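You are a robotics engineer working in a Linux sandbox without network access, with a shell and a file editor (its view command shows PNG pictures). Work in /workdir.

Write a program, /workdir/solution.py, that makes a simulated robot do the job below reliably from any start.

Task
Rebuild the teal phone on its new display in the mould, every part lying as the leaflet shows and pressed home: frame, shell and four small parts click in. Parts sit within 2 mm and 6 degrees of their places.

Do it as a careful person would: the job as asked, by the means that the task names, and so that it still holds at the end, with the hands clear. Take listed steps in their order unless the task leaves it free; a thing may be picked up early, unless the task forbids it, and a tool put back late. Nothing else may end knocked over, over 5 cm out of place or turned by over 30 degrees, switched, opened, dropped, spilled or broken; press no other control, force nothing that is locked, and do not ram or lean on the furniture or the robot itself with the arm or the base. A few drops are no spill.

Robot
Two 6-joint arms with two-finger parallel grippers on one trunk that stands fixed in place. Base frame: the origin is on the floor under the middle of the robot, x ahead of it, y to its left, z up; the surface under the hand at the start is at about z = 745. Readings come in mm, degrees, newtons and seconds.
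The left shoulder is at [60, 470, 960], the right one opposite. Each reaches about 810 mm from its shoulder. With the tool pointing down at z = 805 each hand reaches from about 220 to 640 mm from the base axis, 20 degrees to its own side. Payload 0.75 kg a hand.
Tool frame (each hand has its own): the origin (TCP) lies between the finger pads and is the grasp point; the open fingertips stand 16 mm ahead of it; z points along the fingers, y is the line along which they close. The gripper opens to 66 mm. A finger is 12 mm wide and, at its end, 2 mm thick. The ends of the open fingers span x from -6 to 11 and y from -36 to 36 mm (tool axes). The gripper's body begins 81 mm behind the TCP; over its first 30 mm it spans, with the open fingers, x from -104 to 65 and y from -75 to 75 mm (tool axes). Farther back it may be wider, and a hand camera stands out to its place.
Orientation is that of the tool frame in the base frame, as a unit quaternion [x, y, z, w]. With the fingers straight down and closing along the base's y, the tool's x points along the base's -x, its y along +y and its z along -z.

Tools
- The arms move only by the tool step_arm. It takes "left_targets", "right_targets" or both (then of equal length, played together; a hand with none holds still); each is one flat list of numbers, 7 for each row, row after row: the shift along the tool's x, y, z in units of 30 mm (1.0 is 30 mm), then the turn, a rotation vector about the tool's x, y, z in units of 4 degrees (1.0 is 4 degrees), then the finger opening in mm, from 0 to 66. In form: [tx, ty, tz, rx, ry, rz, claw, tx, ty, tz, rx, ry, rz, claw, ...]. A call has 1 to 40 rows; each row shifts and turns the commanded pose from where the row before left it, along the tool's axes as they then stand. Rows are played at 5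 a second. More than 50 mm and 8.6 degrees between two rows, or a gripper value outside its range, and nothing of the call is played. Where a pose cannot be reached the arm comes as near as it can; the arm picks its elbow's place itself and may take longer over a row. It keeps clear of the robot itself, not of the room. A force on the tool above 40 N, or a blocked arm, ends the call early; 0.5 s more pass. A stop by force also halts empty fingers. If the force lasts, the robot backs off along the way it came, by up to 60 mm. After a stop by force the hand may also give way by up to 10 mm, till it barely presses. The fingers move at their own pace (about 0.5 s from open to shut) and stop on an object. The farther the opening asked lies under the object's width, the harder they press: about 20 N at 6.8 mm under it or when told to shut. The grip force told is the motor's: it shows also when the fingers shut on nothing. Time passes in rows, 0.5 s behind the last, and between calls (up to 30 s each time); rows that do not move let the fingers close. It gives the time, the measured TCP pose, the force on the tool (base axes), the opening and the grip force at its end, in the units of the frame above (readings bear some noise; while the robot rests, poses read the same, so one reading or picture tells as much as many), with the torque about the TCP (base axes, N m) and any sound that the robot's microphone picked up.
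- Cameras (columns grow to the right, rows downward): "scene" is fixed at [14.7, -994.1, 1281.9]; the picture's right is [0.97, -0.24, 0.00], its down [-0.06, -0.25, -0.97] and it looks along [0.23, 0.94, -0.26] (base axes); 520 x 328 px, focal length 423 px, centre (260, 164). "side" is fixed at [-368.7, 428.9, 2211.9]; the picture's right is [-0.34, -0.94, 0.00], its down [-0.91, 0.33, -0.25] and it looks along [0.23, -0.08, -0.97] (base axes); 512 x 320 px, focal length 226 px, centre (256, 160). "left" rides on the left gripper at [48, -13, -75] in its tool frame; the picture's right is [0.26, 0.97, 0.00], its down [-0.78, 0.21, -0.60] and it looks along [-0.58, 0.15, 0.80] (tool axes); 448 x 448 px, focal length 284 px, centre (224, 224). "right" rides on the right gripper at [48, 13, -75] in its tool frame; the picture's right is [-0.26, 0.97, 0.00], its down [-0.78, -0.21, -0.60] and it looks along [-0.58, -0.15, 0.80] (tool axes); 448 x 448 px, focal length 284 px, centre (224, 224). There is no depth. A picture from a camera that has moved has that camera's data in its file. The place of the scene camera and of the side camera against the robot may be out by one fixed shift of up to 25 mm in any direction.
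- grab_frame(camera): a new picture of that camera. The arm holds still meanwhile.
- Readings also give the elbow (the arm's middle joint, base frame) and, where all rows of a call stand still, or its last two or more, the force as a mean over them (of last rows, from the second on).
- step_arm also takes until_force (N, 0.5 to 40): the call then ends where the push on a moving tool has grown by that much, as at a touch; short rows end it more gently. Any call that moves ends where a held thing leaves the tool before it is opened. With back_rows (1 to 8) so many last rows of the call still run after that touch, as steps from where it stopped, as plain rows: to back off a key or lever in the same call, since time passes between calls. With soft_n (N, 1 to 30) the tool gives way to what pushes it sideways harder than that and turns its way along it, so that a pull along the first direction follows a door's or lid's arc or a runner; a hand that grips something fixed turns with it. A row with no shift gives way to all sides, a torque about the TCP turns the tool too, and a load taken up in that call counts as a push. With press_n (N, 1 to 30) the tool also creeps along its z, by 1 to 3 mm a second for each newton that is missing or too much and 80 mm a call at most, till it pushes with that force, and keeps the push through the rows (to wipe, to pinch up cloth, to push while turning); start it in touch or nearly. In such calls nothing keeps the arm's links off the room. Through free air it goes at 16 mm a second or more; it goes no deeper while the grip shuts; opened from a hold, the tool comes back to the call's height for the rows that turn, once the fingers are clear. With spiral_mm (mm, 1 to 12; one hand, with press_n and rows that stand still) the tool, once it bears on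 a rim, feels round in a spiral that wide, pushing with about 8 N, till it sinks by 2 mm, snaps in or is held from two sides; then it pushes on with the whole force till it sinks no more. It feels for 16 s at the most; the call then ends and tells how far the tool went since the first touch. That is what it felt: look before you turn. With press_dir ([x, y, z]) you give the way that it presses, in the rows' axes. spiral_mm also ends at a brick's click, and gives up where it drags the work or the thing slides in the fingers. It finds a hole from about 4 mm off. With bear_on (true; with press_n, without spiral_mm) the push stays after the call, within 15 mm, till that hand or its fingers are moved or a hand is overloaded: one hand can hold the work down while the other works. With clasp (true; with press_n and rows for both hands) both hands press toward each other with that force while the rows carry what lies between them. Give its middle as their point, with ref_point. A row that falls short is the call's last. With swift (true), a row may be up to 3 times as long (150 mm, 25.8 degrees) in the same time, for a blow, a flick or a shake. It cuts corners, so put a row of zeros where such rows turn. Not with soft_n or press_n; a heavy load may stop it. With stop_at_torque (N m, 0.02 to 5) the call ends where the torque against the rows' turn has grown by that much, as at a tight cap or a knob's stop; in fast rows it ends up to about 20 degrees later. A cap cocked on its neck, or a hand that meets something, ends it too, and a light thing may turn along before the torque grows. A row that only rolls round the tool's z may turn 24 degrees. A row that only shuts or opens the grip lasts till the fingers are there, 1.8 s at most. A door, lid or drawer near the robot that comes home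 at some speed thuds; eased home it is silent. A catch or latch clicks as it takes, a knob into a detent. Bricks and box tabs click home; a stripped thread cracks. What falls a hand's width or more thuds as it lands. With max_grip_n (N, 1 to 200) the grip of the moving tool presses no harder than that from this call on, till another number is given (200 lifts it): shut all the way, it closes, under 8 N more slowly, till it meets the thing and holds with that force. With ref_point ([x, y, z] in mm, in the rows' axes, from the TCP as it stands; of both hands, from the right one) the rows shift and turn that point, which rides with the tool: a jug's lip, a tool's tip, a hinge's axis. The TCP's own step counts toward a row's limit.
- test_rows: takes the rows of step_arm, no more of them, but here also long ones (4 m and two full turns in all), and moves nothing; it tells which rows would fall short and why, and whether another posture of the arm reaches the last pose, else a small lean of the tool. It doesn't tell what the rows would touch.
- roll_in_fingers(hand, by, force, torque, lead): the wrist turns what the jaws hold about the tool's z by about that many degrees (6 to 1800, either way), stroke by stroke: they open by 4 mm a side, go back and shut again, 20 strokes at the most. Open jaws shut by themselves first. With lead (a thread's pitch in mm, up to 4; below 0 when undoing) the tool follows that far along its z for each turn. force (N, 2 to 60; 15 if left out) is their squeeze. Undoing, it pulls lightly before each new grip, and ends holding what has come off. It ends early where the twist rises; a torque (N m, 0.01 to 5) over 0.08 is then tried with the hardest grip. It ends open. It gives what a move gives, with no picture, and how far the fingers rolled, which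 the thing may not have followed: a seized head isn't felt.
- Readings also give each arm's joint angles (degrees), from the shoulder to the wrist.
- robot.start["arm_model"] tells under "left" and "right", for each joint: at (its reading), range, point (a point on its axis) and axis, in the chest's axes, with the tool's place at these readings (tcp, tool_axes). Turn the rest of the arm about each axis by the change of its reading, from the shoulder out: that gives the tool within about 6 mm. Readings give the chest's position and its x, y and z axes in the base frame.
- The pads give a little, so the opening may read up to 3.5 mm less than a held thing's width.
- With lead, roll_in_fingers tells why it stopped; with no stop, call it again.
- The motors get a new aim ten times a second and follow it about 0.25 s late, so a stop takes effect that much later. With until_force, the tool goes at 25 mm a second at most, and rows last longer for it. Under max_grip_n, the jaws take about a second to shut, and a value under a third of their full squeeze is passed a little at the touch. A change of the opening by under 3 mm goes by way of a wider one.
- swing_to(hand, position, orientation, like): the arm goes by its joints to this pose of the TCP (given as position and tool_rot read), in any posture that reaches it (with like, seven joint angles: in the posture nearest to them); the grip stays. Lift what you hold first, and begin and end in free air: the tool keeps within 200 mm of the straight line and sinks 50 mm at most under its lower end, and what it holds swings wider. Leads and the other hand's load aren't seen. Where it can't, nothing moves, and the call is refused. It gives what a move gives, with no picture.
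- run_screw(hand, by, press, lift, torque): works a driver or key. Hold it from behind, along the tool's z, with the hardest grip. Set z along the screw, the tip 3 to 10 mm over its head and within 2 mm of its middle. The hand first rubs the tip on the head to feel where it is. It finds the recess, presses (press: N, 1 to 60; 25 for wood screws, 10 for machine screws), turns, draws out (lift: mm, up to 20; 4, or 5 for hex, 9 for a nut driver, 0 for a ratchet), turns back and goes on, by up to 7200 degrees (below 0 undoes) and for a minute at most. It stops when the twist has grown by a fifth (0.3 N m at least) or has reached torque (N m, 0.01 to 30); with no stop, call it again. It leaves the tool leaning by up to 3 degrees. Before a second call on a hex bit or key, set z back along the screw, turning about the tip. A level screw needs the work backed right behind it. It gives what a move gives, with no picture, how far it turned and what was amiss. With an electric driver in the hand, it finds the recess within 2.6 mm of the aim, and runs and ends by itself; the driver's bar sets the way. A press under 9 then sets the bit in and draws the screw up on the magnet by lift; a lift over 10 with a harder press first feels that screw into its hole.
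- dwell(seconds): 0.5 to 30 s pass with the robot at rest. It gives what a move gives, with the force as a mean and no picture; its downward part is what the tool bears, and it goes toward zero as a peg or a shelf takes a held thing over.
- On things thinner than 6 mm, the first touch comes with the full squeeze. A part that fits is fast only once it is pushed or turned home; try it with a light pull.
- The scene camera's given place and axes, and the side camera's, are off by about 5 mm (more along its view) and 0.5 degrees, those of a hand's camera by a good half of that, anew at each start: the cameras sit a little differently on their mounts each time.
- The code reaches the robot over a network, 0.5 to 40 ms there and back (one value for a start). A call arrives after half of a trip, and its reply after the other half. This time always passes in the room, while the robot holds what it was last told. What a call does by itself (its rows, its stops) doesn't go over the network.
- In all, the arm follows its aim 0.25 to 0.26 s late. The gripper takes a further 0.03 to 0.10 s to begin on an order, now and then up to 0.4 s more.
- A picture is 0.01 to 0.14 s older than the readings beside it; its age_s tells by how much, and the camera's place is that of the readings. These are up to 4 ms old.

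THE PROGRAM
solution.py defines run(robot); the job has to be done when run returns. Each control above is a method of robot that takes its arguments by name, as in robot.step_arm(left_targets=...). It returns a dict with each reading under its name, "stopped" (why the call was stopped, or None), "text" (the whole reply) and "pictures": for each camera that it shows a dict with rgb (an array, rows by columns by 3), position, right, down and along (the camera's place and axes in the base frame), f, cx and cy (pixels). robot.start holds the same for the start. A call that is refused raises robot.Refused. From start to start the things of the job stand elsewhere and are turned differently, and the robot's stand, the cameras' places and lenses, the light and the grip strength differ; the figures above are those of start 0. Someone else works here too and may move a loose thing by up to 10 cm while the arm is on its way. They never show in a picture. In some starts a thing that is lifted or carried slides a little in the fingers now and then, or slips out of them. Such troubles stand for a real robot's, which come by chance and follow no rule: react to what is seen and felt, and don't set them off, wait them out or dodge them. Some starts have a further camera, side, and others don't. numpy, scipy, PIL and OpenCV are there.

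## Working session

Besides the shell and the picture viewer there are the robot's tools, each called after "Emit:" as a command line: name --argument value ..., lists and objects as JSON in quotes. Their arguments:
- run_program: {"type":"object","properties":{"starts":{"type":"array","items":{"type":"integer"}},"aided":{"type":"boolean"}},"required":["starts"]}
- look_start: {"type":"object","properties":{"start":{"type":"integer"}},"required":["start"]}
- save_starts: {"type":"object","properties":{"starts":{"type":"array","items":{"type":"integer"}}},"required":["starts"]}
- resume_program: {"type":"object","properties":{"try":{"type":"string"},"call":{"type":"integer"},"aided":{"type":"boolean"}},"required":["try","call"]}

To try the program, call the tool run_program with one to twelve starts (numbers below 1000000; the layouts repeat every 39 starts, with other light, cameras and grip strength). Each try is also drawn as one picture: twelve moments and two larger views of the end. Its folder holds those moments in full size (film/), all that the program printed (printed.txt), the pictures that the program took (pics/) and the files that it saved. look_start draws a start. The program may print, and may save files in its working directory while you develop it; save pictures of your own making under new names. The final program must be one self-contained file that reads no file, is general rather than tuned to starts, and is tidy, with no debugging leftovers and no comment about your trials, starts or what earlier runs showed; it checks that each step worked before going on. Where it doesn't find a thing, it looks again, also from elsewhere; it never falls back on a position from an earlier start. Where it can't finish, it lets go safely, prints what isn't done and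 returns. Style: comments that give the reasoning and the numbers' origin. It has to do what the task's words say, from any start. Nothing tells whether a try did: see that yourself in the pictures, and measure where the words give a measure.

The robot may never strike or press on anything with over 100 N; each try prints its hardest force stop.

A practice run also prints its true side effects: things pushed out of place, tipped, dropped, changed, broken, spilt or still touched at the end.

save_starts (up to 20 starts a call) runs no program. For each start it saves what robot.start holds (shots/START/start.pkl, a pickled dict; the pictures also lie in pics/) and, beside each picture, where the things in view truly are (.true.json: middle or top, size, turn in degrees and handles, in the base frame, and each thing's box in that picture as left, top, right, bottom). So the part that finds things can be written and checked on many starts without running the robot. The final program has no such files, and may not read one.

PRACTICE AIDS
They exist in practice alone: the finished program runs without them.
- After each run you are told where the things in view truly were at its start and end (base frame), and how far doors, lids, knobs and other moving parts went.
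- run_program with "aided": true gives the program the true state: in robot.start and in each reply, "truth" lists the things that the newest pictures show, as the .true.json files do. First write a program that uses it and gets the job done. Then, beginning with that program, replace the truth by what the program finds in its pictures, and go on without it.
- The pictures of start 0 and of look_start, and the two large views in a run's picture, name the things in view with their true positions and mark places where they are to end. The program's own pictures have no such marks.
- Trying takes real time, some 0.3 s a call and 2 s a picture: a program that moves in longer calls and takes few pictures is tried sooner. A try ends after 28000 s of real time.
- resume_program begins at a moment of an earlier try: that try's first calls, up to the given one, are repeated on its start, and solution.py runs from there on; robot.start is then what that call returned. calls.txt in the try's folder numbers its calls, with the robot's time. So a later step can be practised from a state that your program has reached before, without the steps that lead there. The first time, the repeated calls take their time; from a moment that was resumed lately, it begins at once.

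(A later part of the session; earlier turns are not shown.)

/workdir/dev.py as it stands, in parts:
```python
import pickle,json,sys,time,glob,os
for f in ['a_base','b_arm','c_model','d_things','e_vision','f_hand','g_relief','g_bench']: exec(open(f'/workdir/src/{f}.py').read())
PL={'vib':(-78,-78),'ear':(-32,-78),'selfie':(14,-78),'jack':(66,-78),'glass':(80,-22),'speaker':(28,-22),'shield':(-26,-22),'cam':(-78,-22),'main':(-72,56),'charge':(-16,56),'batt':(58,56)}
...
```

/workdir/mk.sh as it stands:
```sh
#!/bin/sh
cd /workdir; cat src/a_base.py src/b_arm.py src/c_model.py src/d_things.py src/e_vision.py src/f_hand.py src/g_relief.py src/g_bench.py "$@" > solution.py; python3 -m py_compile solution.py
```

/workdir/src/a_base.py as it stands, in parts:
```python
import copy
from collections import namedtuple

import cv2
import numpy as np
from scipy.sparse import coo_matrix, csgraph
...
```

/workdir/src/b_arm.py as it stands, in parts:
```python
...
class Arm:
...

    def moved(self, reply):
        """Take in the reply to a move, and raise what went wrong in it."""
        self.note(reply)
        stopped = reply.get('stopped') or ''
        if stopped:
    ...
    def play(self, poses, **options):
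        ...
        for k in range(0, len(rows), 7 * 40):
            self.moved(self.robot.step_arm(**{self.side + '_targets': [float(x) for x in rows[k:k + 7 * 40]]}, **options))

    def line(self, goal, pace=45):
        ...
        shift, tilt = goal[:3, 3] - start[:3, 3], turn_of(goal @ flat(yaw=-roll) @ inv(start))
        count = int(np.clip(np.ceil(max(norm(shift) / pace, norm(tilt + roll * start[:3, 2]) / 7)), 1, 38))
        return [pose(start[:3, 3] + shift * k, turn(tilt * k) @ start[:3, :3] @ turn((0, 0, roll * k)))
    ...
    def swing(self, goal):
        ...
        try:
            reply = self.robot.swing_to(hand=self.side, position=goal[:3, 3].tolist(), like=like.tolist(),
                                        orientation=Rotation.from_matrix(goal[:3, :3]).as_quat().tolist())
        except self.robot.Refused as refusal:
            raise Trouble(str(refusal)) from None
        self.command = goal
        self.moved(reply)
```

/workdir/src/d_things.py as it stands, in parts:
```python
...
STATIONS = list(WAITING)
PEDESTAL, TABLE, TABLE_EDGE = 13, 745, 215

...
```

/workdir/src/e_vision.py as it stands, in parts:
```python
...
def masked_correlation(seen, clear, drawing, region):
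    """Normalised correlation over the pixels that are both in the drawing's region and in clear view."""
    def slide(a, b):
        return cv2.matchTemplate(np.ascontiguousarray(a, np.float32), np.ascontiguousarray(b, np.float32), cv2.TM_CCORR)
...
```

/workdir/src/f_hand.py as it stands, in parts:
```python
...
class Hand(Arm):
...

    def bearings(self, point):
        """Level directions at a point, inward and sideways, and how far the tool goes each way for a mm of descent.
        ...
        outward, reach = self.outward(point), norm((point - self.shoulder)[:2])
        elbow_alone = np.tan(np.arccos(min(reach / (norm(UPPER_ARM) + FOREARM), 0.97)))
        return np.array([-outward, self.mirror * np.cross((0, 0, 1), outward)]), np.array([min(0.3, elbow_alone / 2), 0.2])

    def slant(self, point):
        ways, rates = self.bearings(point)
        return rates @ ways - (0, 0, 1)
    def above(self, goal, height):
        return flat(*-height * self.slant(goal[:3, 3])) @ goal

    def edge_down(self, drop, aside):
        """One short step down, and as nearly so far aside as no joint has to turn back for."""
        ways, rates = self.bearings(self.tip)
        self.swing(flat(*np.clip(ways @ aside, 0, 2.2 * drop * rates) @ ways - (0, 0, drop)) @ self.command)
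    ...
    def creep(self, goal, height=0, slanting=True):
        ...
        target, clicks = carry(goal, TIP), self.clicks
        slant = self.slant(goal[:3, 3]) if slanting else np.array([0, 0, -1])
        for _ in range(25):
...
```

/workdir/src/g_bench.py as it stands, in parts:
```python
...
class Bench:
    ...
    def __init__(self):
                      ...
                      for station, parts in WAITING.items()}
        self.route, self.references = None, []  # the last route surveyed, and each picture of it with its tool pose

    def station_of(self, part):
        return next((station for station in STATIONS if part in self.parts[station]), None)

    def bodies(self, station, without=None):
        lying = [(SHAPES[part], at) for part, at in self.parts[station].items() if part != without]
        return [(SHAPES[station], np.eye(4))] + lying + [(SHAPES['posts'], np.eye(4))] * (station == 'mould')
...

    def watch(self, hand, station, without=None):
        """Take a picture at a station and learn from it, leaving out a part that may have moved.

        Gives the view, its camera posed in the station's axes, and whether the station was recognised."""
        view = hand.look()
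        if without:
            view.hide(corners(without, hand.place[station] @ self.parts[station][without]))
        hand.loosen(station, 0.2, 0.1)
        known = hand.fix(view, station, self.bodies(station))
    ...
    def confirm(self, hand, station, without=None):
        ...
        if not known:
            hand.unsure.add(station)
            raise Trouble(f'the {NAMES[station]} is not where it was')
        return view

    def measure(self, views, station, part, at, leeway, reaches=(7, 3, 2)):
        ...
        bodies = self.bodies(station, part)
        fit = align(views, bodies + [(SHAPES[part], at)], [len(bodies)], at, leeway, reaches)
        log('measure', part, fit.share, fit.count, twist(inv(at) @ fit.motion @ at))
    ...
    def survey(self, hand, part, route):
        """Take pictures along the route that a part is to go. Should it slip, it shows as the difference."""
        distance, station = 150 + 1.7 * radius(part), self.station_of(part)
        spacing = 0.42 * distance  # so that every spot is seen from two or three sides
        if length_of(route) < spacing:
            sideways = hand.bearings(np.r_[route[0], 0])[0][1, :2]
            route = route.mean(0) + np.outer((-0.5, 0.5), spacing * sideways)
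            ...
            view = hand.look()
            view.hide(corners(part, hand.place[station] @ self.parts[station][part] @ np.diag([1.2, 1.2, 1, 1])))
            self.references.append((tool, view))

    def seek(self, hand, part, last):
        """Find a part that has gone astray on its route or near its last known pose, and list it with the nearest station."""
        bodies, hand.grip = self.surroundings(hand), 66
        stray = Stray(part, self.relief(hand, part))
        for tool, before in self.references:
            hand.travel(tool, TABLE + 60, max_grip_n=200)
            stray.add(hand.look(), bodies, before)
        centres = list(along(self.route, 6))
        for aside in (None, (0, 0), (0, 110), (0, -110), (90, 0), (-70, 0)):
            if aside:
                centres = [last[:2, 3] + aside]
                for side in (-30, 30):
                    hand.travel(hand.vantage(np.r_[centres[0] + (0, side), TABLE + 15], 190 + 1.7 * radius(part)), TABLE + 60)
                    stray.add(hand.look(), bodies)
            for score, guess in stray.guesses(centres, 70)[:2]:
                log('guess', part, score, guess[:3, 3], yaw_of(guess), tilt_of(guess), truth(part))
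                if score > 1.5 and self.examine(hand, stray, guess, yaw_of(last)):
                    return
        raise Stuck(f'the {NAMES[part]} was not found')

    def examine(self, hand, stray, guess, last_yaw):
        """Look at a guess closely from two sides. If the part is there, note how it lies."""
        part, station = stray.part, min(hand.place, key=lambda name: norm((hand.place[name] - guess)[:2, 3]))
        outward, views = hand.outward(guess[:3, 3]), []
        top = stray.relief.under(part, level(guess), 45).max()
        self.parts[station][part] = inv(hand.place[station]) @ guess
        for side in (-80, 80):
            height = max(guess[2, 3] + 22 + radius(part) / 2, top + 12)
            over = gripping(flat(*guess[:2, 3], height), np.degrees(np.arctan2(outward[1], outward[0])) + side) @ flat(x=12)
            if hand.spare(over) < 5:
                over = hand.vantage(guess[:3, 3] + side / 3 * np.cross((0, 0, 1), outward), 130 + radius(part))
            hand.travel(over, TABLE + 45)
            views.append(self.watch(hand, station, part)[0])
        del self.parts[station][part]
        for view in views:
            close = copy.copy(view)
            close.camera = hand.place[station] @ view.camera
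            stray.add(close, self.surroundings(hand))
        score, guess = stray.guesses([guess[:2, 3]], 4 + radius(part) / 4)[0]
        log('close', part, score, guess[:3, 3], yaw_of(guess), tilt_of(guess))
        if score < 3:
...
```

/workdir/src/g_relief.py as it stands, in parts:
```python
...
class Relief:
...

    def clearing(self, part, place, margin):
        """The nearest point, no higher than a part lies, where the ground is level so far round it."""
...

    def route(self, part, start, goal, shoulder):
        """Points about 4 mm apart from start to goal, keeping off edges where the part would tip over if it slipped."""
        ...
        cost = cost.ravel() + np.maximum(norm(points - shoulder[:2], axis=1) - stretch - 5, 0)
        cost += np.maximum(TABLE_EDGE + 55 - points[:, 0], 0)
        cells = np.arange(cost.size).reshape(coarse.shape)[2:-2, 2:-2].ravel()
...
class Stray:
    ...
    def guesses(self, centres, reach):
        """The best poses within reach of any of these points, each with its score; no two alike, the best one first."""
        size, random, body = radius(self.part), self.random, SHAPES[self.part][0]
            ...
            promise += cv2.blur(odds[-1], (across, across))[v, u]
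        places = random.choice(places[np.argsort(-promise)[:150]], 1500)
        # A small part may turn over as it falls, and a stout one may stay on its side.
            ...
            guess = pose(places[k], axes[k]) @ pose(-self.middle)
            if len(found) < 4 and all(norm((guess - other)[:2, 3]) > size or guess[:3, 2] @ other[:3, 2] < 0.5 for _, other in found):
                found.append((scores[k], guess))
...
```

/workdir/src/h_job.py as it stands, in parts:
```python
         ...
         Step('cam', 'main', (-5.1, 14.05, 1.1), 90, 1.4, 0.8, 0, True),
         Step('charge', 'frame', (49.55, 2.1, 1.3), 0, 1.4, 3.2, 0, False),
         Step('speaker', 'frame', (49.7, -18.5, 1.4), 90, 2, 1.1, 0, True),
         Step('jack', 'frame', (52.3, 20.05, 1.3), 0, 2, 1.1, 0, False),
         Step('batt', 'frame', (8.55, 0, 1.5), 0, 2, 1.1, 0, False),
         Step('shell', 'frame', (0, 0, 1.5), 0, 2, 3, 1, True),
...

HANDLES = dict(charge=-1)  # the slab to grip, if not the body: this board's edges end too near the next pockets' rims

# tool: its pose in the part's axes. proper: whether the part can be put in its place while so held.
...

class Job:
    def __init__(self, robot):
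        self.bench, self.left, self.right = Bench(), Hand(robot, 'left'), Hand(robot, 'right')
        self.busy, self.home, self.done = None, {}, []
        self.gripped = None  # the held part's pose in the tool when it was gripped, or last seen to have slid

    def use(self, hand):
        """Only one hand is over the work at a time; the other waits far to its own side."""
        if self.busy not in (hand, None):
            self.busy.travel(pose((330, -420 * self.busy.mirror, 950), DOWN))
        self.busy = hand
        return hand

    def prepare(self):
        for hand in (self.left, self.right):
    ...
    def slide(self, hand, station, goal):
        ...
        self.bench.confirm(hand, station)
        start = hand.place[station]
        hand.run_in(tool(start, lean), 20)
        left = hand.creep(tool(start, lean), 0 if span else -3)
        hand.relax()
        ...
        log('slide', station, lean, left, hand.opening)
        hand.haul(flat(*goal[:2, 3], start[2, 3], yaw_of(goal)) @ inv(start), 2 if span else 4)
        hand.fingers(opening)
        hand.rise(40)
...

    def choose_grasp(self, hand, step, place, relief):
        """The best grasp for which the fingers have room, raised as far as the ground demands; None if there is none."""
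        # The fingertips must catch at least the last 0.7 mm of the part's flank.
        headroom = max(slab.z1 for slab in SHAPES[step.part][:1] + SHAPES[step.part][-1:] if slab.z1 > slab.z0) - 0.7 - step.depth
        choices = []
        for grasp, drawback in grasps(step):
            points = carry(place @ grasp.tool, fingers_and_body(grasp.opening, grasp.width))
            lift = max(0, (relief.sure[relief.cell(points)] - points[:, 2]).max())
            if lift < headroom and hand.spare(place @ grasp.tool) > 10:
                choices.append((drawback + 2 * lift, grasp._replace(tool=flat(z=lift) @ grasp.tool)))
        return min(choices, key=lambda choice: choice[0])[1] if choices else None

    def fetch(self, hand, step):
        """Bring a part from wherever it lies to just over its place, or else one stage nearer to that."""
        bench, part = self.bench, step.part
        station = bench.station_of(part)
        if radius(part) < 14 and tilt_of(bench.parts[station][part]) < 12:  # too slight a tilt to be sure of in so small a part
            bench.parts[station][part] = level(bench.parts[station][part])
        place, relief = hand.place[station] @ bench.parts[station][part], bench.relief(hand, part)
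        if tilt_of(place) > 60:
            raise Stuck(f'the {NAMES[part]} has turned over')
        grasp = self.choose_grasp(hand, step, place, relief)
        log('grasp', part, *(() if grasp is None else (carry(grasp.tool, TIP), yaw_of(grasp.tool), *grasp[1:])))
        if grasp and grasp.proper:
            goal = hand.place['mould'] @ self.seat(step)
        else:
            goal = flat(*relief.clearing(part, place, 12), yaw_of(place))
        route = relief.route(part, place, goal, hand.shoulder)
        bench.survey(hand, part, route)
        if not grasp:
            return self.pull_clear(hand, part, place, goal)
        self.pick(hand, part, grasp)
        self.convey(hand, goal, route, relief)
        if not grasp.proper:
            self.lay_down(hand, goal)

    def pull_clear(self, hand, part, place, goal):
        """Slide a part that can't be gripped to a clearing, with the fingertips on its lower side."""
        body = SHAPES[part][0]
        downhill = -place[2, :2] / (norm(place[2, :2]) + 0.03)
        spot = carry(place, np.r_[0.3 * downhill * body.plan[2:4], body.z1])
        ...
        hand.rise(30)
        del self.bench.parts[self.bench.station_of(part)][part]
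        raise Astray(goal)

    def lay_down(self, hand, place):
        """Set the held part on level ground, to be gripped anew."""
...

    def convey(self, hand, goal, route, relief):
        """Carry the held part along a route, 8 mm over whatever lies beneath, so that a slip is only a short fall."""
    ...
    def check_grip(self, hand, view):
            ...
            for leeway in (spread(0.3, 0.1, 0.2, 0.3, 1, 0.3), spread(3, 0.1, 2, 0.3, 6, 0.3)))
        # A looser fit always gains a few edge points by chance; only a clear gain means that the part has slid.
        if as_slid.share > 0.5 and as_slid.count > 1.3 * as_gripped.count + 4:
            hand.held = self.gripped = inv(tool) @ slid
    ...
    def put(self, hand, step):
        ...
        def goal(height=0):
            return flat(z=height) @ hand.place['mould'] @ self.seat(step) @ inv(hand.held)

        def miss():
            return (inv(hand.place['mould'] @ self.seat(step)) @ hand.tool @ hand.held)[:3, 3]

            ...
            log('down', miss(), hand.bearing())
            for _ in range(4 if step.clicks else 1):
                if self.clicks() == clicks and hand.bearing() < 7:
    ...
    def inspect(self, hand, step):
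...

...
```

```bash
cd /workdir; sleep 420; cat se.out | cut -c1-110
```

```text
0:128 display T0 | *29.3/0 | *34.3/0 y-0
0:258 frame T0 | *24.3/0 | *30.7/0 y-1
0:294 frame T0 | *10.2/0 | *16.8/0 y-0
0:428 vib T0 | *26.4/0 *20.6/180 *12.1/70 | *31.7/0 *20.6/180 *9.7/90 y126
0:477 vib T90 | *3.6/90 *2.9/180 *2.7/90 | *4.0/180 *3.5/90 *2.5/90 y55
0:551 selfie T2 | *5.8/10 *3.9/90 *3.3/90 | *8.2/7 *5.0/91 *4.6/89 y88
0:600 ear T0 | *24.7/1 *15.2/179 *8.5/73 | *29.3/1 *13.0/180 *6.7/90 y1
0:990 charge T0 | *6.4/0 *1.4/173 0.7/173 | *9.4/0 *1.6/169 *0.9/158 y0
0:1053 speaker T8 | *12.9/0 *12.4/180 *7.0/71 | *15.9/0 *12.6/180 *5.1/90 y-179
0:1309 shell T6 | *9.8/0 | *18.0/0 y1
12:200 frame T0 | *15.9/1 0.4/0 | *19.6/0 y0
12:472 ear T0 | *24.2/0 *15.7/180 *9.7/79 | *30.2/2 *15.7/177 *8.9/80 y0
12:883 charge T0 | *6.4/0 0.6/172 *0.2/169 | *10.6/1 *0.9/157 0.8/172 y0
12:1299 glass T0 | *21.4/0 *17.4/180 *14.5/62 | *22.2/0 *16.1/180 *6.9/90 y64
2:783 charge T0 | *5.7/0 *0.5/170 -0.0/177 | *9.7/0 *0.9/173 0.7/158 y1
26:931 batt T19 | *28.7/19 1.3/0 -0.9/0 | *36.4/19 y1
```

```bash
cd /workdir; tail -n +17 se.out | cut -c1-100; python3 - <<'E'
from ed import *
# ---- arm and hand
sub('b_arm',"""            self.moved(self.robot.step_arm(**{self.side + '_targets': [float(x) for x in rows[k:k + 7 * 40]]}, **options))
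""","""            self.order(self.robot.step_arm, **{self.side + '_targets': [float(x) for x in rows[k:k + 7 * 40]]}, **options)
""")
sub('b_arm','''    def moved(self, reply):
        """Take in the reply to a move, and raise what went wrong in it."""
        self.note(reply)
''','''    def order(self, control, **arguments):
        """Make a move, take in the reply, and raise what went wrong."""
        try:
            reply = control(**arguments)
        except self.robot.Refused as refusal:
            raise Trouble(str(refusal)) from None
        self.note(reply)
''')
cut('b_arm',"        try:\n            reply = self.robot.swing_to",None,'''        self.command = goal
        self.order(self.robot.swing_to, hand=self.side, position=goal[:3, 3].tolist(), like=like.tolist(),
                   orientation=Rotation.from_matrix(goal[:3, :3]).as_quat().tolist())
''')
sub('b_arm',"count = int(np.clip(np.ceil(max(norm(shift) / pace, norm(tilt + roll * start[:3, 2]) / 7)), 1, 38))","count = int(np.ceil(max(norm(shift) / pace, (norm(tilt) + abs(roll)) / 7.5, 1)))")
cut('f_hand',"    def bearings(self, point):","        elbow_alone",'''    def bearings(self, tool):
        """Level directions at a tool pose, inward and sideways, and how far the tool goes each way for a mm of descent.

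        On this slant shoulder, elbow and waist all keep turning one way, so none of them sticks. Going inward
        at twice the rate, the shoulder would stand still."""
        wrist = carry(tool, (0, 0, -HAND))
        outward, reach = self.outward(wrist), norm((wrist - self.shoulder)[:2])
''')
sub('f_hand',"def slant(self, point):\n        ways, rates = self.bearings(point)","def slant(self, tool):\n        ways, rates = self.bearings(tool)")
sub('f_hand',"flat(*-height * self.slant(goal[:3, 3]))","flat(*-height * self.slant(goal))")
sub('f_hand',"ways, rates = self.bearings(self.tip)","ways, rates = self.bearings(self.tool)")
sub('f_hand',"slant = self.slant(goal[:3, 3]) if","slant = self.slant(goal) if")
# ---- things
sub('d_things',"PEDESTAL, TABLE, TABLE_EDGE = 13, 745, 215","PEDESTAL, TABLE = 13, 745\nMAT = np.array([(215, -430), (660, 620)])  # the free table: from its near edge to the leaflet, and to the next bench")
open('src/d_things.py','a').write('''

def on_mat(points, margin=0):
    return np.all((points[..., :2] > MAT[0] + margin) & (points[..., :2] < MAT[1] - margin), -1)


# A part that doesn't lie face up, as a plain block. On its side, its face looks along the block's x.
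Block = namedtuple('Block', 'slab on_side')


def as_block(part, place):
    """The block for a part that lies so, and the block's upright pose."""
    body, half, face = SHAPES[part][0], half_size(part), place[:3, 2]
    middle, on_side = carry(place, half * (0, 0, 1)), face[2] > -0.7
    if on_side:
        k = np.abs(place[2, :2]).argmax()
        up = (0, 0, 1) - face[2] * face if body.plan[4] else place[:3, k] * place[2, k]  # a disc stands any way round
        axes, half = np.c_[face, np.cross(up, face) / norm(up), up / norm(up)], half[[2, 1 - k, k]]
    else:
        axes = place[:3, :3] * (1, -1, -1)
    slab = Slab(0, 0, *2 * half[:2], 0 if on_side else body.plan[4], 0, 2 * half[2], body.top)
    return Block(slab, on_side), pose(middle, axes) @ flat(z=-half[2])
''')
# ---- relief
f='g_relief'
cut(f,"    def clearing(","    def route(",'''    def room(self, tool, opening, shut):
        """How far a hand, closing from one opening to another, stays over everything."""
        points = carry(tool, fingers_and_body(opening, shut))
        return (points[:, 2] - self.sure[self.cell(points)]).min()

    def clearings(self, part, place, margin):
        """Places where the ground is level so far round a part, the nearest first."""
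        points = place[:2, 3] + lattice(500, 500, 8)
        points = points[on_mat(points, radius(part) + 20)]
        for point in points[np.argsort(norm(points - place[:2, 3], axis=1))]:
            heights = self.under(part, flat(*point, 0, yaw_of(place)), margin)
            if np.ptp(heights) < 1:
                yield flat(*point, heights.max(), yaw_of(place))

''')
sub(f,"np.maximum(TABLE_EDGE + 55 - points[:, 0], 0)","np.maximum(MAT[0, 0] + 55 - points[:, 0], 0)")
sub(f,"        places = random.choice(places[np.argsort(-promise)[:150]], 1500)","        places = random.choice(places[np.argsort(-promise + 100 * ~on_mat(places))[:150]], 1500)")
sub(f,"if len(found) < 4 and all(norm((guess - other)[:2, 3]) > size or guess[:3, 2] @ other[:3, 2] < 0.5 for _, other in found):","if len(found) < 3 and all(norm((guess - other)[:2, 3]) > 1.5 * size for _, other in found):")
sub(f,"each with its score; no two alike, the best one first.","each with its score; no two at one spot, the best first.")
# ---- bench
f='g_bench'
sub(f,"""        self.route, self.references = None, []  # the last route surveyed, and each picture of it with its tool pose
""","""        self.route, self.references = None, []  # the last route surveyed, and each picture of it with its tool pose
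        self.blocks = {}  # parts that don't lie face up; the pose listed for them is the block's
        self.finds = []  # where the part in work was taken to be after each search
""")
sub(f,"""    def bodies(self, station, without=None):
        lying = [(SHAPES[part], at)""","""    def shape(self, part):
        return [self.blocks[part].slab] if part in self.blocks else SHAPES[part]

    def bodies(self, station, without=None):
        lying = [(self.shape(part), at)""")
sub(f,"fit = align(views, bodies + [(SHAPES[part], at)]","fit = align(views, bodies + [(self.shape(part), at)]")
sub(f,"sideways = hand.bearings(np.r_[route[0], 0])[0][1, :2]","sideways = np.cross((0, 0, 1), hand.outward(np.r_[route[0], 0]))[:2]")
cut(f,"    def seek(",None,'''    def seek(self, hand, part, last):
        """Find a part that has gone astray on its route or near its last known pose, and list it with the nearest station."""
        bodies, hand.grip = self.surroundings(hand), 66
        stray = Stray(part, self.relief(hand, part))
        for tool, before in self.references:
            hand.travel(tool, TABLE + 60, max_grip_n=200)
            stray.add(hand.look(), bodies, before)
        refuted = []
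        for aside in [None] + sorted(lattice(360, 360, 120), key=norm):
            centres = along(self.route, 6) if aside is None else [last[:2, 3] + aside]
            if aside is not None:
                tools = [hand.vantage(np.r_[centres[0] + (0, side), TABLE + 15], 190 + 1.7 * radius(part)) for side in (-30, 30)]
                if not on_mat(centres[0], -40) or min(map(hand.spare, tools)) < 5:
                    continue
                for tool in tools:
                    hand.travel(tool, TABLE + 60)
                    stray.add(hand.look(), bodies)
            for score, guess in stray.guesses(centres, 70):
                log('guess', part, score, guess[:3, 3], yaw_of(guess), tilt_of(guess), truth(part))
                # A spot is doubted more each time that it has come to nothing.
                doubt = 0.5 * sum(norm(guess[:2, 3] - spot) < 6 for spot in self.finds + 4 * refuted)
                if score > 1.2 + doubt:
                    if self.examine(hand, stray, guess, yaw_of(last), 2.8 + doubt):
                        return
                    refuted.append(guess[:2, 3])
        raise Stuck(f'the {NAMES[part]} was not found')

    def examine(self, hand, stray, guess, last_yaw, least):
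        """Look at a guess closely from two sides. If the part is there, with at least this score, note how it lies."""
        part, station = stray.part, min(hand.place, key=lambda name: norm((hand.place[name] - guess)[:2, 3]))
        outward, views = hand.outward(guess[:3, 3]), []
        top = stray.relief.under(part, level(guess), 45).max()
        self.blocks.pop(part, None)
        for side in (-80, 80):
            height = max(guess[2, 3] + 22 + radius(part) / 2, top + 12)
            over = gripping(flat(*guess[:2, 3], height), np.degrees(np.arctan2(outward[1], outward[0])) + side) @ flat(x=12)
            if hand.spare(over) < 5:
                over = hand.vantage(guess[:3, 3] + side / 3 * np.cross((0, 0, 1), outward), 130 + radius(part))
            hand.travel(over, TABLE + 45)
            views.append(self.watch(hand, station, corners(part, guess))[0])
        for view in views:
            close = copy.copy(view)
            close.camera = hand.place[station] @ view.camera
            stray.add(close, self.surroundings(hand))
        score, guess = stray.guesses([guess[:2, 3]], 4 + radius(part) / 4)[0]
        log('close', part, score, guess[:3, 3], yaw_of(guess), tilt_of(guess))
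        repeat, to_station = REPEATS.get(part, 360), inv(hand.place[station])
        if tilt_of(guess) > 60:
            self.blocks[part], guess = as_block(part, guess)
            repeat = 360 if self.blocks[part].on_side else repeat
        measured, fit = self.measure(views, station, part, to_station @ guess, spread(1, 1, 1, 5, 5, 5), (5, 3, 2))
        if fit.share > 0.4:
            guess = hand.place[station] @ measured
        if score < least or fit.share <= 0.4 and radius(part) > 20:
            return False
        guess = guess @ flat(yaw=last_yaw + wrap(yaw_of(guess) - last_yaw, repeat) - yaw_of(guess))
        # What is within the errors of lying flat on the ground does lie so.
        ground = stray.relief.under(part, level(guess), -0.5)
        lying = flat(*guess[:2, 3], ground.max(), yaw_of(guess))
        off = (corners(part, guess) - corners(part, lying))[:, 2]
        if np.ptp(off) < 2 and abs(off.mean()) < 2.5 or radius(part) < 20 and np.ptp(ground) < 1.3:
            guess = lying
        log('STRAY', part, station, guess[:3, 3], turn_of(flat(yaw=-yaw_of(guess)) @ guess), yaw_of(guess), self.blocks[part].on_side if part in self.blocks else 'up', truth(part))
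        self.parts[station][part] = to_station @ guess
        self.finds.append(guess[:2, 3])
        return True
''')
cut(f,"    def watch(","        hand.loosen(station, 0.2",'''    def watch(self, hand, station, without=None):
        """Take a picture at a station and learn from it, leaving out the body with these corners, which may have moved.

        Gives the view, its camera posed in the station's axes, and whether the station was recognised."""
        view = hand.look()
        if without is not None:
            view.hide(without)
''')
sub(f,"""    def shape(self, part):""","""    def pose_of(self, hand, part):
        station = self.station_of(part)
        return hand.place[station] @ self.parts[station][part]

    def shape(self, part):""")
sub(f,"distance, station = 150 + 1.7 * radius(part), self.station_of(part)","distance = 150 + 1.7 * radius(part)")
sub(f,"view.hide(corners(part, hand.place[station] @ self.parts[station][part] @ np.diag([1.2, 1.2, 1, 1])))","view.hide(self.corners_of(hand, part, 1.2))")
sub(f,"""    def shape(self, part):""","""    def corners_of(self, hand, part, scale=1):
        return carry(self.pose_of(hand, part), scale * np.concatenate([slab.corners for slab in self.shape(part)]))

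    def shape(self, part):""")
E
```

```text
3:206 frame T0 | *35.3/0 | *41.9/0 y-1
3:249 frame T0 | *21.7/0 | *28.4/0 y-0
3:361 vib T180 | *22.4/180 *19.3/0 *14.0/118 | *27.7/179 *20.6/0 *18.2/116 y161
3:734 cam T0 | *29.9/0 *20.1/180 *16.2/63 | *34.5/0 *16.9/180 *12.9/90 y92
3:772 cam T0 | *18.8/0 *9.2/180 *6.8/90 | *23.5/0 *7.7/90 *7.5/180 y88
3:897 charge T0 | *6.1/0 0.5/170 *0.2/170 | *10.2/0 0.9/169 0.8/155 y-1
3:956 speaker T180 | *21.7/180 *19.9/0 *12.0/67 | *27.9/180 *23.3/0 *13.8/109 y-176
3:1029 jack T0 | *5.4/0 *4.8/180 *2.8/90 | *7.1/0 *6.0/179 *4.2/90 y-1
3:1092 batt T0 | *28.0/0 2.2/0 -2.0/0 | *35.8/0 y-0
3:1209 shell T0 | *30.7/0 | *38.4/0 y-0
3:1253 shell T20 | *15.2/22 | *21.1/23 y-1
```

```bash
cd /workdir; python3 - <<'E'
from ed import *
f='h_job'
sub(f,"Step('charge', 'frame', (49.55, 2.1, 1.3), 0, 1.4, 3.2, 0, False)","Step('charge', 'frame', (49.55, 2.1, 1.3), 0, 1.8, 3.2, 0, False)")
sub(f,"(8.55, 0, 1.5)","(8.8, 0, 1.5)")
cut(f,"\nHANDLES = dict(","class Job:",'''# The charging board's edges end too near the next pockets' rims, so it is held by the outer end of its socket.
SOCKET = Slab(7.3, -2.1, 5, 8.2, 0, 0.8, 3.35, METAL)
TURN = (40, -48)  # the leans, one way and the other, at which the gripper's body still clears the table by about 8 mm

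# tool: its pose in the part's axes. proper: whether the part can be put in its place while so held.
# over_table: how high the fingertips then are over the bare table, if that is what the part lies on.
Grasp = namedtuple('Grasp', 'tool width opening proper over_table', defaults=[None])


def grasps(step, block):
    """The ways to grip a part from above, each with its drawback as a number and how far it may be raised."""
    slab = block.slab if block else SOCKET if step.part == 'charge' else SHAPES[step.part][0]
    depth = 0.4 * slab.z1 if block else step.depth
    for swivel, drawback in ((0, 0), (-180, 1), (90, 3), (-90, 3))[:2 if slab is SOCKET else 4]:
        yaw = step.yaw + swivel
        length, width = slab.plan[2:4][::-1 if yaw % 180 else 1]
        proper = swivel % 180 == 0 or REPEATS.get(step.part, 180) < 180
        for shift in (0, -0.23, 0.23):
            for gap in (6, 4.5) if slab is SOCKET else (12, 8, 6, 4.5):
                if width + gap < 68:
                    tool = gripping(flat(*slab.plan[:2], 0, yaw) @ flat(x=shift * length), 0, depth)
                    # The fingertips must catch at least the last 0.7 mm of the part's flank.
                    yield (Grasp(tool, width, min(width + gap, 66), proper and not block),
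                           drawback + 6 * abs(shift) + 8 / gap + 3 * (not proper),
                           (1.95 if step.part == 'frame' else slab.z1) - 0.7 - depth)


def quarter_turns(block):
    """The ways to grip a block with a leaning hand, each with the tool's pose that sets it down a quarter turned."""
    sides, height = np.array(block.slab.plan[2:4]), block.slab.z1
    for yaw in (0,) if block.on_side else sorted((0, 180, 90, -90), key=lambda yaw: sides[::-1 if yaw % 180 else 1][1]):
        length, width = sides[::-1 if yaw % 180 else 1]
        # The fingertips are 10 mm wide. Their low corner goes this far short of the block's middle, so that the
        # pads still cover the middle, and the block hangs nearly down to the table when the other corner is the low one.
        short, lean = np.clip(0.55 * height, 1.5, 4), np.radians(TURN[0])
        tool = gripping(flat(yaw=yaw) @ flat(x=short - 5 * np.cos(lean)), 0, 5 * np.sin(lean), TURN[0])
        hanging = max(short + length / 2 - 5 * np.sin(np.radians(-TURN[1])), 5 * np.sin(np.radians(-TURN[1])))
        yield Grasp(tool, width, width + 14, False, 0), gripping(flat(yaw=yaw), 0, hanging, TURN[1])


''')
cut(f,"class Job:","    def use(",'''class Job:
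    def __init__(self, robot):
        self.bench, self.left, self.right = Bench(), Hand(robot, 'left'), Hand(robot, 'right')
        self.busy, self.done = None, []
        self.home = {}  # where each station that has been slid stood before
        self.arranged = False  # whether the mould and the module rest stand at their places of work
        self.gripped = None  # the held part's pose in the tool when it was gripped, or last seen to have slid
        self.proper = False  # whether the held part can be put in its place as it is held
        self.last = None  # where the part in work was last known to be
        self.trim = np.zeros(2)  # how far beside its place that part is aimed, as its earlier misses have taught

''')
cut(f,"    def prepare(self):","    def slide(",'''    def persist(self, action, *arguments, tries=4):
        """Repeat an action that meets with trouble, each time from free air."""
        for tries_left in range(tries - 1, -1, -1):
            try:
                return action(*arguments)
            except Trouble as trouble:
                log('TROUBLE', action.__name__, trouble)
                self.back_off()
                if not tries_left:
                    raise Stuck(str(trouble)) from None

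    def back_off(self):
        hand = self.busy
        with suppress(Trouble):
            if not hand.part and hand.opening > hand.grip + 3:  # it still grips the mould, or a part that it was about to lift
                hand.fingers(hand.opening + 10)
        with suppress(Trouble):
            hand.swing(flat(z=max(15, TABLE + 70 - hand.tip[2])) @ hand.pose)

    def calibrate(self, hand):
        """Learn how the camera sits on the hand from the fingers, against a background that shows them well."""
        for x, y in ((350, 400), (430, 330), (330, 250)):
            self.use(hand).swing(pose((x, -y * hand.mirror, 950), DOWN))
            views = []
            for opening in (40, 66):
                hand.fingers(opening)
                views.append(hand.look())
            if hand.calibrate(views) > 0.75:
                return

    def find(self, hand, station):
        """Locate a station anew, and note if someone has moved it from its place of work."""
        before = hand.place.get(station, flat(*EXPECTED[station]))
        self.bench.locate(self.use(hand), station, before[:2, 3])
        if station in WORK and norm((hand.place[station] - before)[:2, 3]) > 35:
            self.arranged = False
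            self.left.unsure.add('mould')

    def prepare(self):
        for hand in (self.right, self.left):
            self.persist(self.calibrate, hand)
        for hand, station in ((self.left, 'panels'), (self.right, 'modules')):
            self.persist(self.find, hand, station)
        self.left.unsure.add('mould')

    def arrange(self):
        """Bring the module rest and the mould to their places of work."""
        self.bring(self.right, 'modules', WORK['modules'], 20)
        self.bring(self.left, 'mould', WORK['mould'], 12)
        self.right.place['mould'] = self.left.place['mould']
        self.right.loosen('mould', 15, 6, 3)
        self.right.unsure.add('mould')
        self.arranged = True

    def bring(self, hand, station, goal, tolerance):
        """Slide a station until it stands within so many mm, and degrees, of goal."""
        if station in hand.unsure:
            self.find(hand, station)
        for _ in range(3):
            off = inv(goal) @ hand.place[station]
            if max(norm(off[:2, 3]), abs(yaw_of(off))) > tolerance:
                self.slide(hand, station, goal)

''')
sub(f,"""        start = hand.place[station]
        hand.run_in(tool(start, lean), 20)""","""        start = hand.place[station]
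        self.home.setdefault(station, start)
        hand.run_in(tool(start, lean), 20)""")
sub(f,"""        hand.haul(flat(*goal[:2, 3], start[2, 3], yaw_of(goal)) @ inv(start), 2 if span else 4)
""","""        hand.unsure.add(station)
        hand.haul(flat(*goal[:2, 3], start[2, 3], yaw_of(goal)) @ inv(start), 2 if span else 4)
""")
cut(f,"    def choose_grasp(","    def pull_clear(",'''    def choose_grasp(self, hand, step, place, relief):
        """The best grasp for which the fingers have room, raised as far as the ground demands; None if there is none."""
        choices = []
        for grasp, drawback, headroom in grasps(step, self.bench.blocks.get(step.part)):
            lift = max(0, -relief.room(place @ grasp.tool, grasp.opening, grasp.width))
            if lift < headroom and hand.spare(place @ grasp.tool) > 10:
                choices.append((drawback + 2 * lift, grasp._replace(tool=flat(z=lift) @ grasp.tool)))
        if not choices:
            return None
        grasp = min(choices, key=lambda choice: choice[0])[1]
        if abs(place[2, 3] - relief.table) < 0.5 and tilt_of(place) < 1:
            grasp = grasp._replace(over_table=carry(grasp.tool, TIP)[2])
        return grasp

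    def choose_turn(self, hand, block, place, relief, margin):
        """A quarter turn for a block on the bare table, if there is room and reach for one with so many mm to spare."""
        if abs(place[2, 3] - relief.table) > 0.5 or tilt_of(place) > 1:
            return None
        for grasp, release in quarter_turns(block):
            tools = place @ grasp.tool, place @ release
            if all(hand.spare(tool) > 15 + 2 * margin and on_mat(carry(tool, fingers_and_body(0, 0)), margin - 25).all()
                   and relief.room(flat(*aside) @ tool, grasp.opening, grasp.width) > -1
                   for tool in tools for aside in lattice(4 * margin, 4 * margin, 2 * margin)):
                return grasp, release
        return None

    def fetch(self, hand, step):
        """Bring a part from wherever it lies to just over its place, or else one stage nearer to that."""
        bench, part = self.bench, step.part
        lying, block = bench.parts[bench.station_of(part)], bench.blocks.get(part)
        if radius(part) < 14 and tilt_of(lying[part]) < 12:  # too slight a tilt to be sure of in so small a part
            lying[part] = level(lying[part])
        place, relief = bench.pose_of(hand, part), bench.relief(hand, part)
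        self.last = place
        quarter = block and self.choose_turn(hand, block, place, relief, 3)
        if quarter:
            return self.turn_over(hand, part, place, *quarter)
        grasp = self.choose_grasp(hand, step, place, relief)
        log('grasp', part, *(() if grasp is None else (carry(grasp.tool, TIP), yaw_of(grasp.tool), *grasp[1:])))
        clearings = (spot for spot in relief.clearings(part, place, 12) if hand.spare(gripping(spot, 0)) > 15)
        if not grasp:
            goals = (spot for spot in clearings if spot[2, 3] < corners(part, place)[:, 2].min() + 2)
        elif grasp.proper:
            goals = iter([hand.place['mould'] @ self.seat(step)])
        elif block:
            goals = (goal for spot in islice(clearings, 0, None, 5) for yaw in sorted(range(-180, 180, 30), key=abs)
                     for goal in [spot @ flat(yaw=yaw)]
                     if self.choose_turn(hand, block, goal, relief, 10) and hand.spare(goal @ grasp.tool) > 25)
        else:
            goals = (spot for spot in clearings if hand.spare(spot @ grasp.tool) > 15)
        goal = next(goals, None)
        if goal is None:
            raise Stuck('there is no room on the table')
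        log('goal', goal[:3, 3], yaw_of(goal))
        route = relief.route(part, place, goal, hand.shoulder)
        bench.survey(hand, part, route)
        if not grasp:
            return self.pull_clear(hand, part, place, goal)
        self.pick(hand, part, grasp)
        self.convey(hand, goal, route, relief)
        if not grasp.proper:
            self.lay_down(hand, goal @ inv(hand.held))

    def turn_over(self, hand, part, place, grasp, release):
        """Turn a part by a quarter where it lies: from its back onto its side, or from there face up."""
        log('turn', part, place[:3, 3], yaw_of(place), yaw_of(grasp.tool), hand.joints(place @ grasp.tool), hand.joints(place @ release))
        self.bench.survey(hand, part, np.array([place[:2, 3]] * 2))
        self.pick(hand, part, grasp)
        hand.travel(hand.above(place @ release, 24), TABLE + 35)
        self.lay_down(hand, place @ release)

''')
sub(f,"""        del self.bench.parts[self.bench.station_of(part)][part]
        raise Astray(goal)""","""        raise Astray(goal)""")
cut(f,"    def lay_down(","    def convey(",'''    def lay_down(self, hand, tool):
        """Set the held part on level ground, with the tool about so posed, to be gripped anew."""
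        hand.go(hand.above(tool, 24))
        hand.run_in(tool, 12)
        left = hand.creep(tool, -4)
        log('laid', left, hand.free, hand.bearing())
        hand.relax()
        place, hand.part = hand.tool @ hand.held, None
        hand.fingers(hand.opening + 12)
        hand.rise(30)
        raise Astray(place)

    def set_aside(self, hand):
        """Lay a part that can't be put in its place on a clearing, however it sits in the fingers."""
        relief, near = self.bench.relief(hand, None), flat(*-80 * hand.outward(hand.tip)) @ level(hand.tool @ hand.held)
        for spot in relief.clearings(hand.part, near, 12):
            tool = gripping(flat(*spot[:3, 3]), yaw_of(hand.tool) + 180, 2)
            if spot[2, 3] < relief.table + 6 and hand.spare(tool) > 25:
                hand.travel(hand.above(tool, 24), TABLE + 50, 25)
                self.lay_down(hand, tool)
        raise Stuck('there is no room on the table')

    def pick(self, hand, part, grasp):
        bench = self.bench
        station = bench.station_of(part)
        lying = bench.parts[station]

        def goal():
            return bench.pose_of(hand, part) @ grasp.tool

        def check(doubted=False):
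            view, known = bench.watch(hand, station, bench.corners_of(hand, part) if doubted else None)
            wide = doubted and grasp.over_table is not None  # away from the stations, the hand knows less well where it is
            at, fit = bench.measure([view], station, part, lying[part], LYING * (1 + 3 * wide), (14,) * wide + (7, 3, 2))
            if fit.share > 0.3:
                lying[part] = at
            # A stray may hardly show against what it lies on; then the grip will tell.
            if not bench.finds and not known and fit.share < 0.6:
                hand.unsure.add(station)
                raise Trouble(f'the {NAMES[station]} is not where it was')
            if not bench.finds and fit.share <= 0.3:
                raise Astray(bench.pose_of(hand, part))

        hand.grip = grasp.opening
        hand.travel(hand.above(goal(), 28), TABLE + 45, max_grip_n=200)
        check(True)
        hand.run_in(goal(), 14)
        check()
        if grasp.over_table is not None:  # the table's height is known to only 1.5 mm, so it is felt for
            higher = hand.creep(goal(), -grasp.over_table - 3.5) + grasp.over_table
            log('felt', higher, hand.free, hand.bearing())
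            lying[part] = flat(z=np.clip(higher, -3, 3)) @ lying[part]
            if grasp.over_table > 0.5:
                hand.relax()
                hand.rise(24)
                hand.run_in(goal(), 14)
            check()
        left = hand.creep(goal(), 0.15)
        if hand.bearing() < 2.5 or left > 2.5:  # else the fingertips are on what the part lies on, and best stay there
            hand.relax()
        log('at part', part, twist(inv(goal()) @ hand.tool), left, hand.bearing())
        hand.fingers(0, 8)
        if hand.bearing() > 0:
            hand.relax()
        if not -2.5 < hand.opening - grasp.width < 1.5:
            log('MISSED', hand.opening)
            hand.fingers(grasp.opening)
            hand.rise(30)
            raise Astray(bench.pose_of(hand, part))
        bench.watch(hand, station, bench.corners_of(hand, part))
        # The fingers centre and square the part; only its place along them and its pitch are as it lay.
        off = twist(inv(hand.tool) @ goal()) * (1, 0, 1, 0, 1, 0)
        hand.part, hand.held, hand.span = part, untwist(off) @ inv(grasp.tool), hand.opening
        self.gripped, self.proper = hand.held, grasp.proper
        del lying[part]
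        log('gripped', hand.opening - grasp.width, off[::2])
        hand.rise(9)

''')
sub(f,"""        # A looser fit always gains a few edge points by chance; only a clear gain means that the part has slid.
        if as_slid.share > 0.5 and as_slid.count > 1.3 * as_gripped.count + 4:""","""        # A looser fit always gains a few edge points by chance; only a clear gain means that the part has slid (down).
        if as_slid.share > 0.5 and as_slid.count > 1.3 * as_gripped.count + 4 and (slid - tool @ self.gripped)[2, 3] < 1:""")
sub(f,"return flat(z=height) @ hand.place['mould'] @ self.seat(step) @ inv(hand.held)","return hand.place['mould'] @ self.seat(step) @ flat(*self.trim, height) @ inv(hand.held)")
sub(f,"return (inv(hand.place['mould'] @ self.seat(step)) @ hand.tool @ hand.held)[:3, 3]","return (inv(goal() @ hand.held) @ hand.tool @ hand.held)[:3, 3]")
sub(f,"for _ in range(4 if step.clicks else 1):","for _ in range(4 * step.clicks):")
sub(f,"views.append(self.bench.confirm(hand, 'mould', step.part))","views.append(self.bench.confirm(hand, 'mould', self.bench.corners_of(hand, step.part)))")
sub(f,"if fit.share < 0.45:","if fit.share < 0.4:")
cut(f,"    def fit(self, step):",None,'''    def is_near_seat(self, step):
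        at = self.bench.parts['mould'].get(step.part)
        if at is None or step.part in self.bench.blocks:
            return False
        off = inv(self.seat(step)) @ at
        return norm(off[:3, 3]) < 5 and abs(wrap(yaw_of(off), REPEATS.get(step.part, 360))) < 12

    def settle(self, hand, step, clicks):
        """See whether a part at its place is home, pressing it if it has clips."""
        lying = self.bench.parts['mould']
        for presses in range(3):
            aside, high = self.inspect(hand, step)
            if self.clicks() >= clicks and (step.clicks or aside < 1.2 and high < 1.0):
                lying[step.part] = flat(*lying[step.part][:2, 3], self.seat(step)[2, 3], yaw_of(lying[step.part]))
                return True
            if not step.clicks or aside > 1.5 or presses == 2:
                break
            self.press(hand, step, clicks)
        self.trim = np.clip(self.trim - 0.6 * (inv(self.seat(step)) @ lying[step.part])[:2, 3] * (aside < 1.5), -0.7, 0.7)
        log('AGAIN', step.part, self.trim)
        return False

    def fit(self, step):
        """Do one step of the leaflet, and see that it is done."""
        bench, part = self.bench, step.part
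        hand = self.left if part in WAITING['panels'] else self.right
        clicks, troubles, self.trim, bench.finds = self.clicks() + step.clicks, 0, np.zeros(2), []
        for _ in range(50):
            try:
                if not self.arranged and not hand.part:
                    self.arrange()
                elif self.use(hand).unsure:
                    self.find(hand, min(hand.unsure))
                elif hand.part and (troubles > 2 or not self.proper or not self.arranged):
                    self.set_aside(hand)
                elif hand.part:
                    self.put(hand, step)
                elif not bench.station_of(part):
                    bench.seek(hand, part, self.last)
                elif self.is_near_seat(step) and self.settle(hand, step, clicks):
                    self.done.append(part)
                    return
                else:
                    troubles = 0
                    self.reach_for(hand, step)
                    self.fetch(hand, step)
            except Trouble as trouble:
                log('TROUBLE', part, type(trouble).__name__, trouble.args[0][:3, 3] if isinstance(trouble, Astray) else trouble)
                troubles += 1
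                if isinstance(trouble, Astray):
                    self.last = trouble.args[0]
                    for lying in bench.parts.values():
                        lying.pop(part, None)
                self.back_off()
        raise Stuck(f'the {NAMES[part]} could not be fitted')

    def reach_for(self, hand, step):
        """Get ready to fetch a part: pull its rest nearer if need be, and look at the mould, which a panel will hide."""
        station, lying = self.bench.station_of(step.part), self.bench.pose_of(hand, step.part)
        short = 60 - hand.spare(gripping(level(lying), step.yaw, 30))
        if short > 5 and station == 'panels' and self.bench.parts[station][step.part][2, 3] > 3:
            self.slide(hand, station, flat(*-(short + 15) * hand.outward(lying[:3, 3])) @ hand.place[station])
        if step.part in ('display', 'shell', 'glass') and station != 'mould':
            hand.travel(hand.above(gripping(hand.place['mould'] @ self.seat(step), step.yaw), 60), TABLE + 80)
            self.bench.confirm(hand, 'mould')

    def finish(self):
        """Let go of whatever is held, slide the stations back to where they stood, and take the hands clear."""
        if self.busy.part:
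            with suppress(Trouble, Stuck):
                self.set_aside(self.busy)
        for station, hand in (('panels', self.left), ('mould', self.left), ('modules', self.right)):
            if station in self.home:
                try:
                    self.persist(self.bring, hand, station, self.home[station], 22)
                except Stuck as reason:
                    print(f'Not done: the {NAMES[station]} is not back at its place ({reason}).')
        with suppress(Stuck):
            self.persist(self.use, None)
''')
sub('a_base',"from collections import namedtuple\n","from collections import namedtuple\nfrom contextlib import suppress\nfrom itertools import islice\n")
E
tail -n +28 se.out | cut -c1-100
```

```text
(no output)
```

```bash
cd /workdir; python3 - <<'E'
from ed import *
sub('b_arm',"""        except self.robot.Refused as refusal:
            raise""","""        except self.robot.Refused as refusal:
            self.command = self.pose
            raise""")
f='h_job'
sub(f,"min(width + gap, 66), proper and not block),","min(width + gap, 66), proper and not block, depth - slab.z0),")
sub(f,"Grasp = namedtuple('Grasp', 'tool width opening proper over_table', defaults=[None])","Grasp = namedtuple('Grasp', 'tool width opening proper over_table')")
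cut(f,"        choices = []\n        for grasp, drawback, headroom","    def choose_turn(",'''        choices = []
        for grasp, drawback, headroom in grasps(step, self.bench.blocks.get(step.part)):
            lift = max(0, -relief.room(place @ grasp.tool, grasp.opening, grasp.width))
            if lift < headroom and hand.spare(place @ grasp.tool) > 10:
                over_table = grasp.over_table + lift if relief.is_on_table(place) else None
                choices.append((drawback + 2 * lift, grasp._replace(tool=flat(z=lift) @ grasp.tool, over_table=over_table)))
        return min(choices, key=lambda choice: choice[0])[1] if choices else None

''')
sub(f,"if abs(place[2, 3] - relief.table) > 0.5 or tilt_of(place) > 1:\n            return None","if not relief.is_on_table(place):\n            return None")
sub('g_relief',"    def room(self",'''    def is_on_table(self, place):
        return place[2, 3] < self.table + 2 and tilt_of(place) < 1

    def room(self''')
E
cat > src/i_run.py <<'E'


def run(robot):
    job = Job(robot)
    try:
        job.prepare()
        for step in STEPS:
            job.fit(step)
    except Stuck as reason:
        missing = ', '.join(NAMES[step.part] for step in STEPS if step.part not in job.done)
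        print(f'Stopped, because {reason}. Not done: {missing}.')
    job.finish()
    if len(job.done) == len(STEPS):
        sprung = job.clicks() < sum(step.clicks for step in STEPS)
        print('Not done: a clip has sprung open again.' if sprung else 'The phone is rebuilt.')
E
cat > t2.py <<'E'
from dev import *
def log(*a):print(*a)
exec(open('src/h_job.py').read())
class R:
    start={'chest position':[0,0,959.9]}
def hand(side):
    h=Hand.__new__(Hand);h.mirror=1 if side=='right' else -1;h.shoulder=np.array([60,-470*h.mirror,959.9]);h.place=dict(WORK);return h
J=Job.__new__(Job);J.bench=Bench();h=hand('right')
J.bench.parts['mould']=dict(display=flat(z=23),frame=flat(z=25))
for part,p in(('vib',flat(340,-114,745)),('speaker',flat(303,-122,758.6,30)),('glass',flat(375,-11,745)),('ear',flat(400,-240,749.25,50)),('shield',flat(290,-170,745,10))):
    rel=J.bench.relief(h,part);H=half_size(part)
    for name,R_ in(('down',pose((0,0,2*H[2]),turn((180,0,0)))),('side',pose((0,0,H[1]),turn((90,0,0))))):
        block,place=as_block(part,p@R_);J.bench.blocks[part]=block;step=[s for s in STEPS if s.part==part][0]
        t=time.process_time();q=J.choose_turn(h,block,place,rel,3);grasp=J.choose_grasp(h,step,place,rel)
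        cl=(spot for spot in rel.clearings(part, place, 12) if h.spare(gripping(spot, 0)) > 15)
        g=next((goal for spot in islice(cl, 0, None, 5) for yaw in sorted(range(-180, 180, 30), key=abs) for goal in [spot @ flat(yaw=yaw)] if J.choose_turn(h, block, goal, rel, 10) and h.spare(goal @ grasp.tool) > 25),None)
        gr,re=J.choose_turn(h,block,g,rel,3)
        print(part,name,place[:3,3],bool(q),'->',g[:3,3],round(yaw_of(g)),round(time.process_time()-t,1),h.joints(g@gr.tool).round(),h.joints(g@re).round(),gr.width)
E
python3 t2.py; tail -n +28 se.out | cut -c1-100
```

```text
Traceback (most recent call last):
  File "/workdir/t2.py", line 16, in <module>
    g=next((goal for spot in islice(cl, 0, None, 5) for yaw in sorted(range(-180, 180, 30), key=abs) for goal in [spot @ flat(yaw=yaw)] if J.choose_turn(h, block, goal, rel, 10) and h.spare(goal @ grasp.tool) > 25),None)
  File "/workdir/t2.py", line 16, in <genexpr>
    g=next((goal for spot in islice(cl, 0, None, 5) for yaw in sorted(range(-180, 180, 30), key=abs) for goal in [spot @ flat(yaw=yaw)] if J.choose_turn(h, block, goal, rel, 10) and h.spare(goal @ grasp.tool) > 25),None)
                                                                                                                                                                                                     ^^^^^^^^^^
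AttributeError: 'NoneType' object has no attribute 'tool'
```

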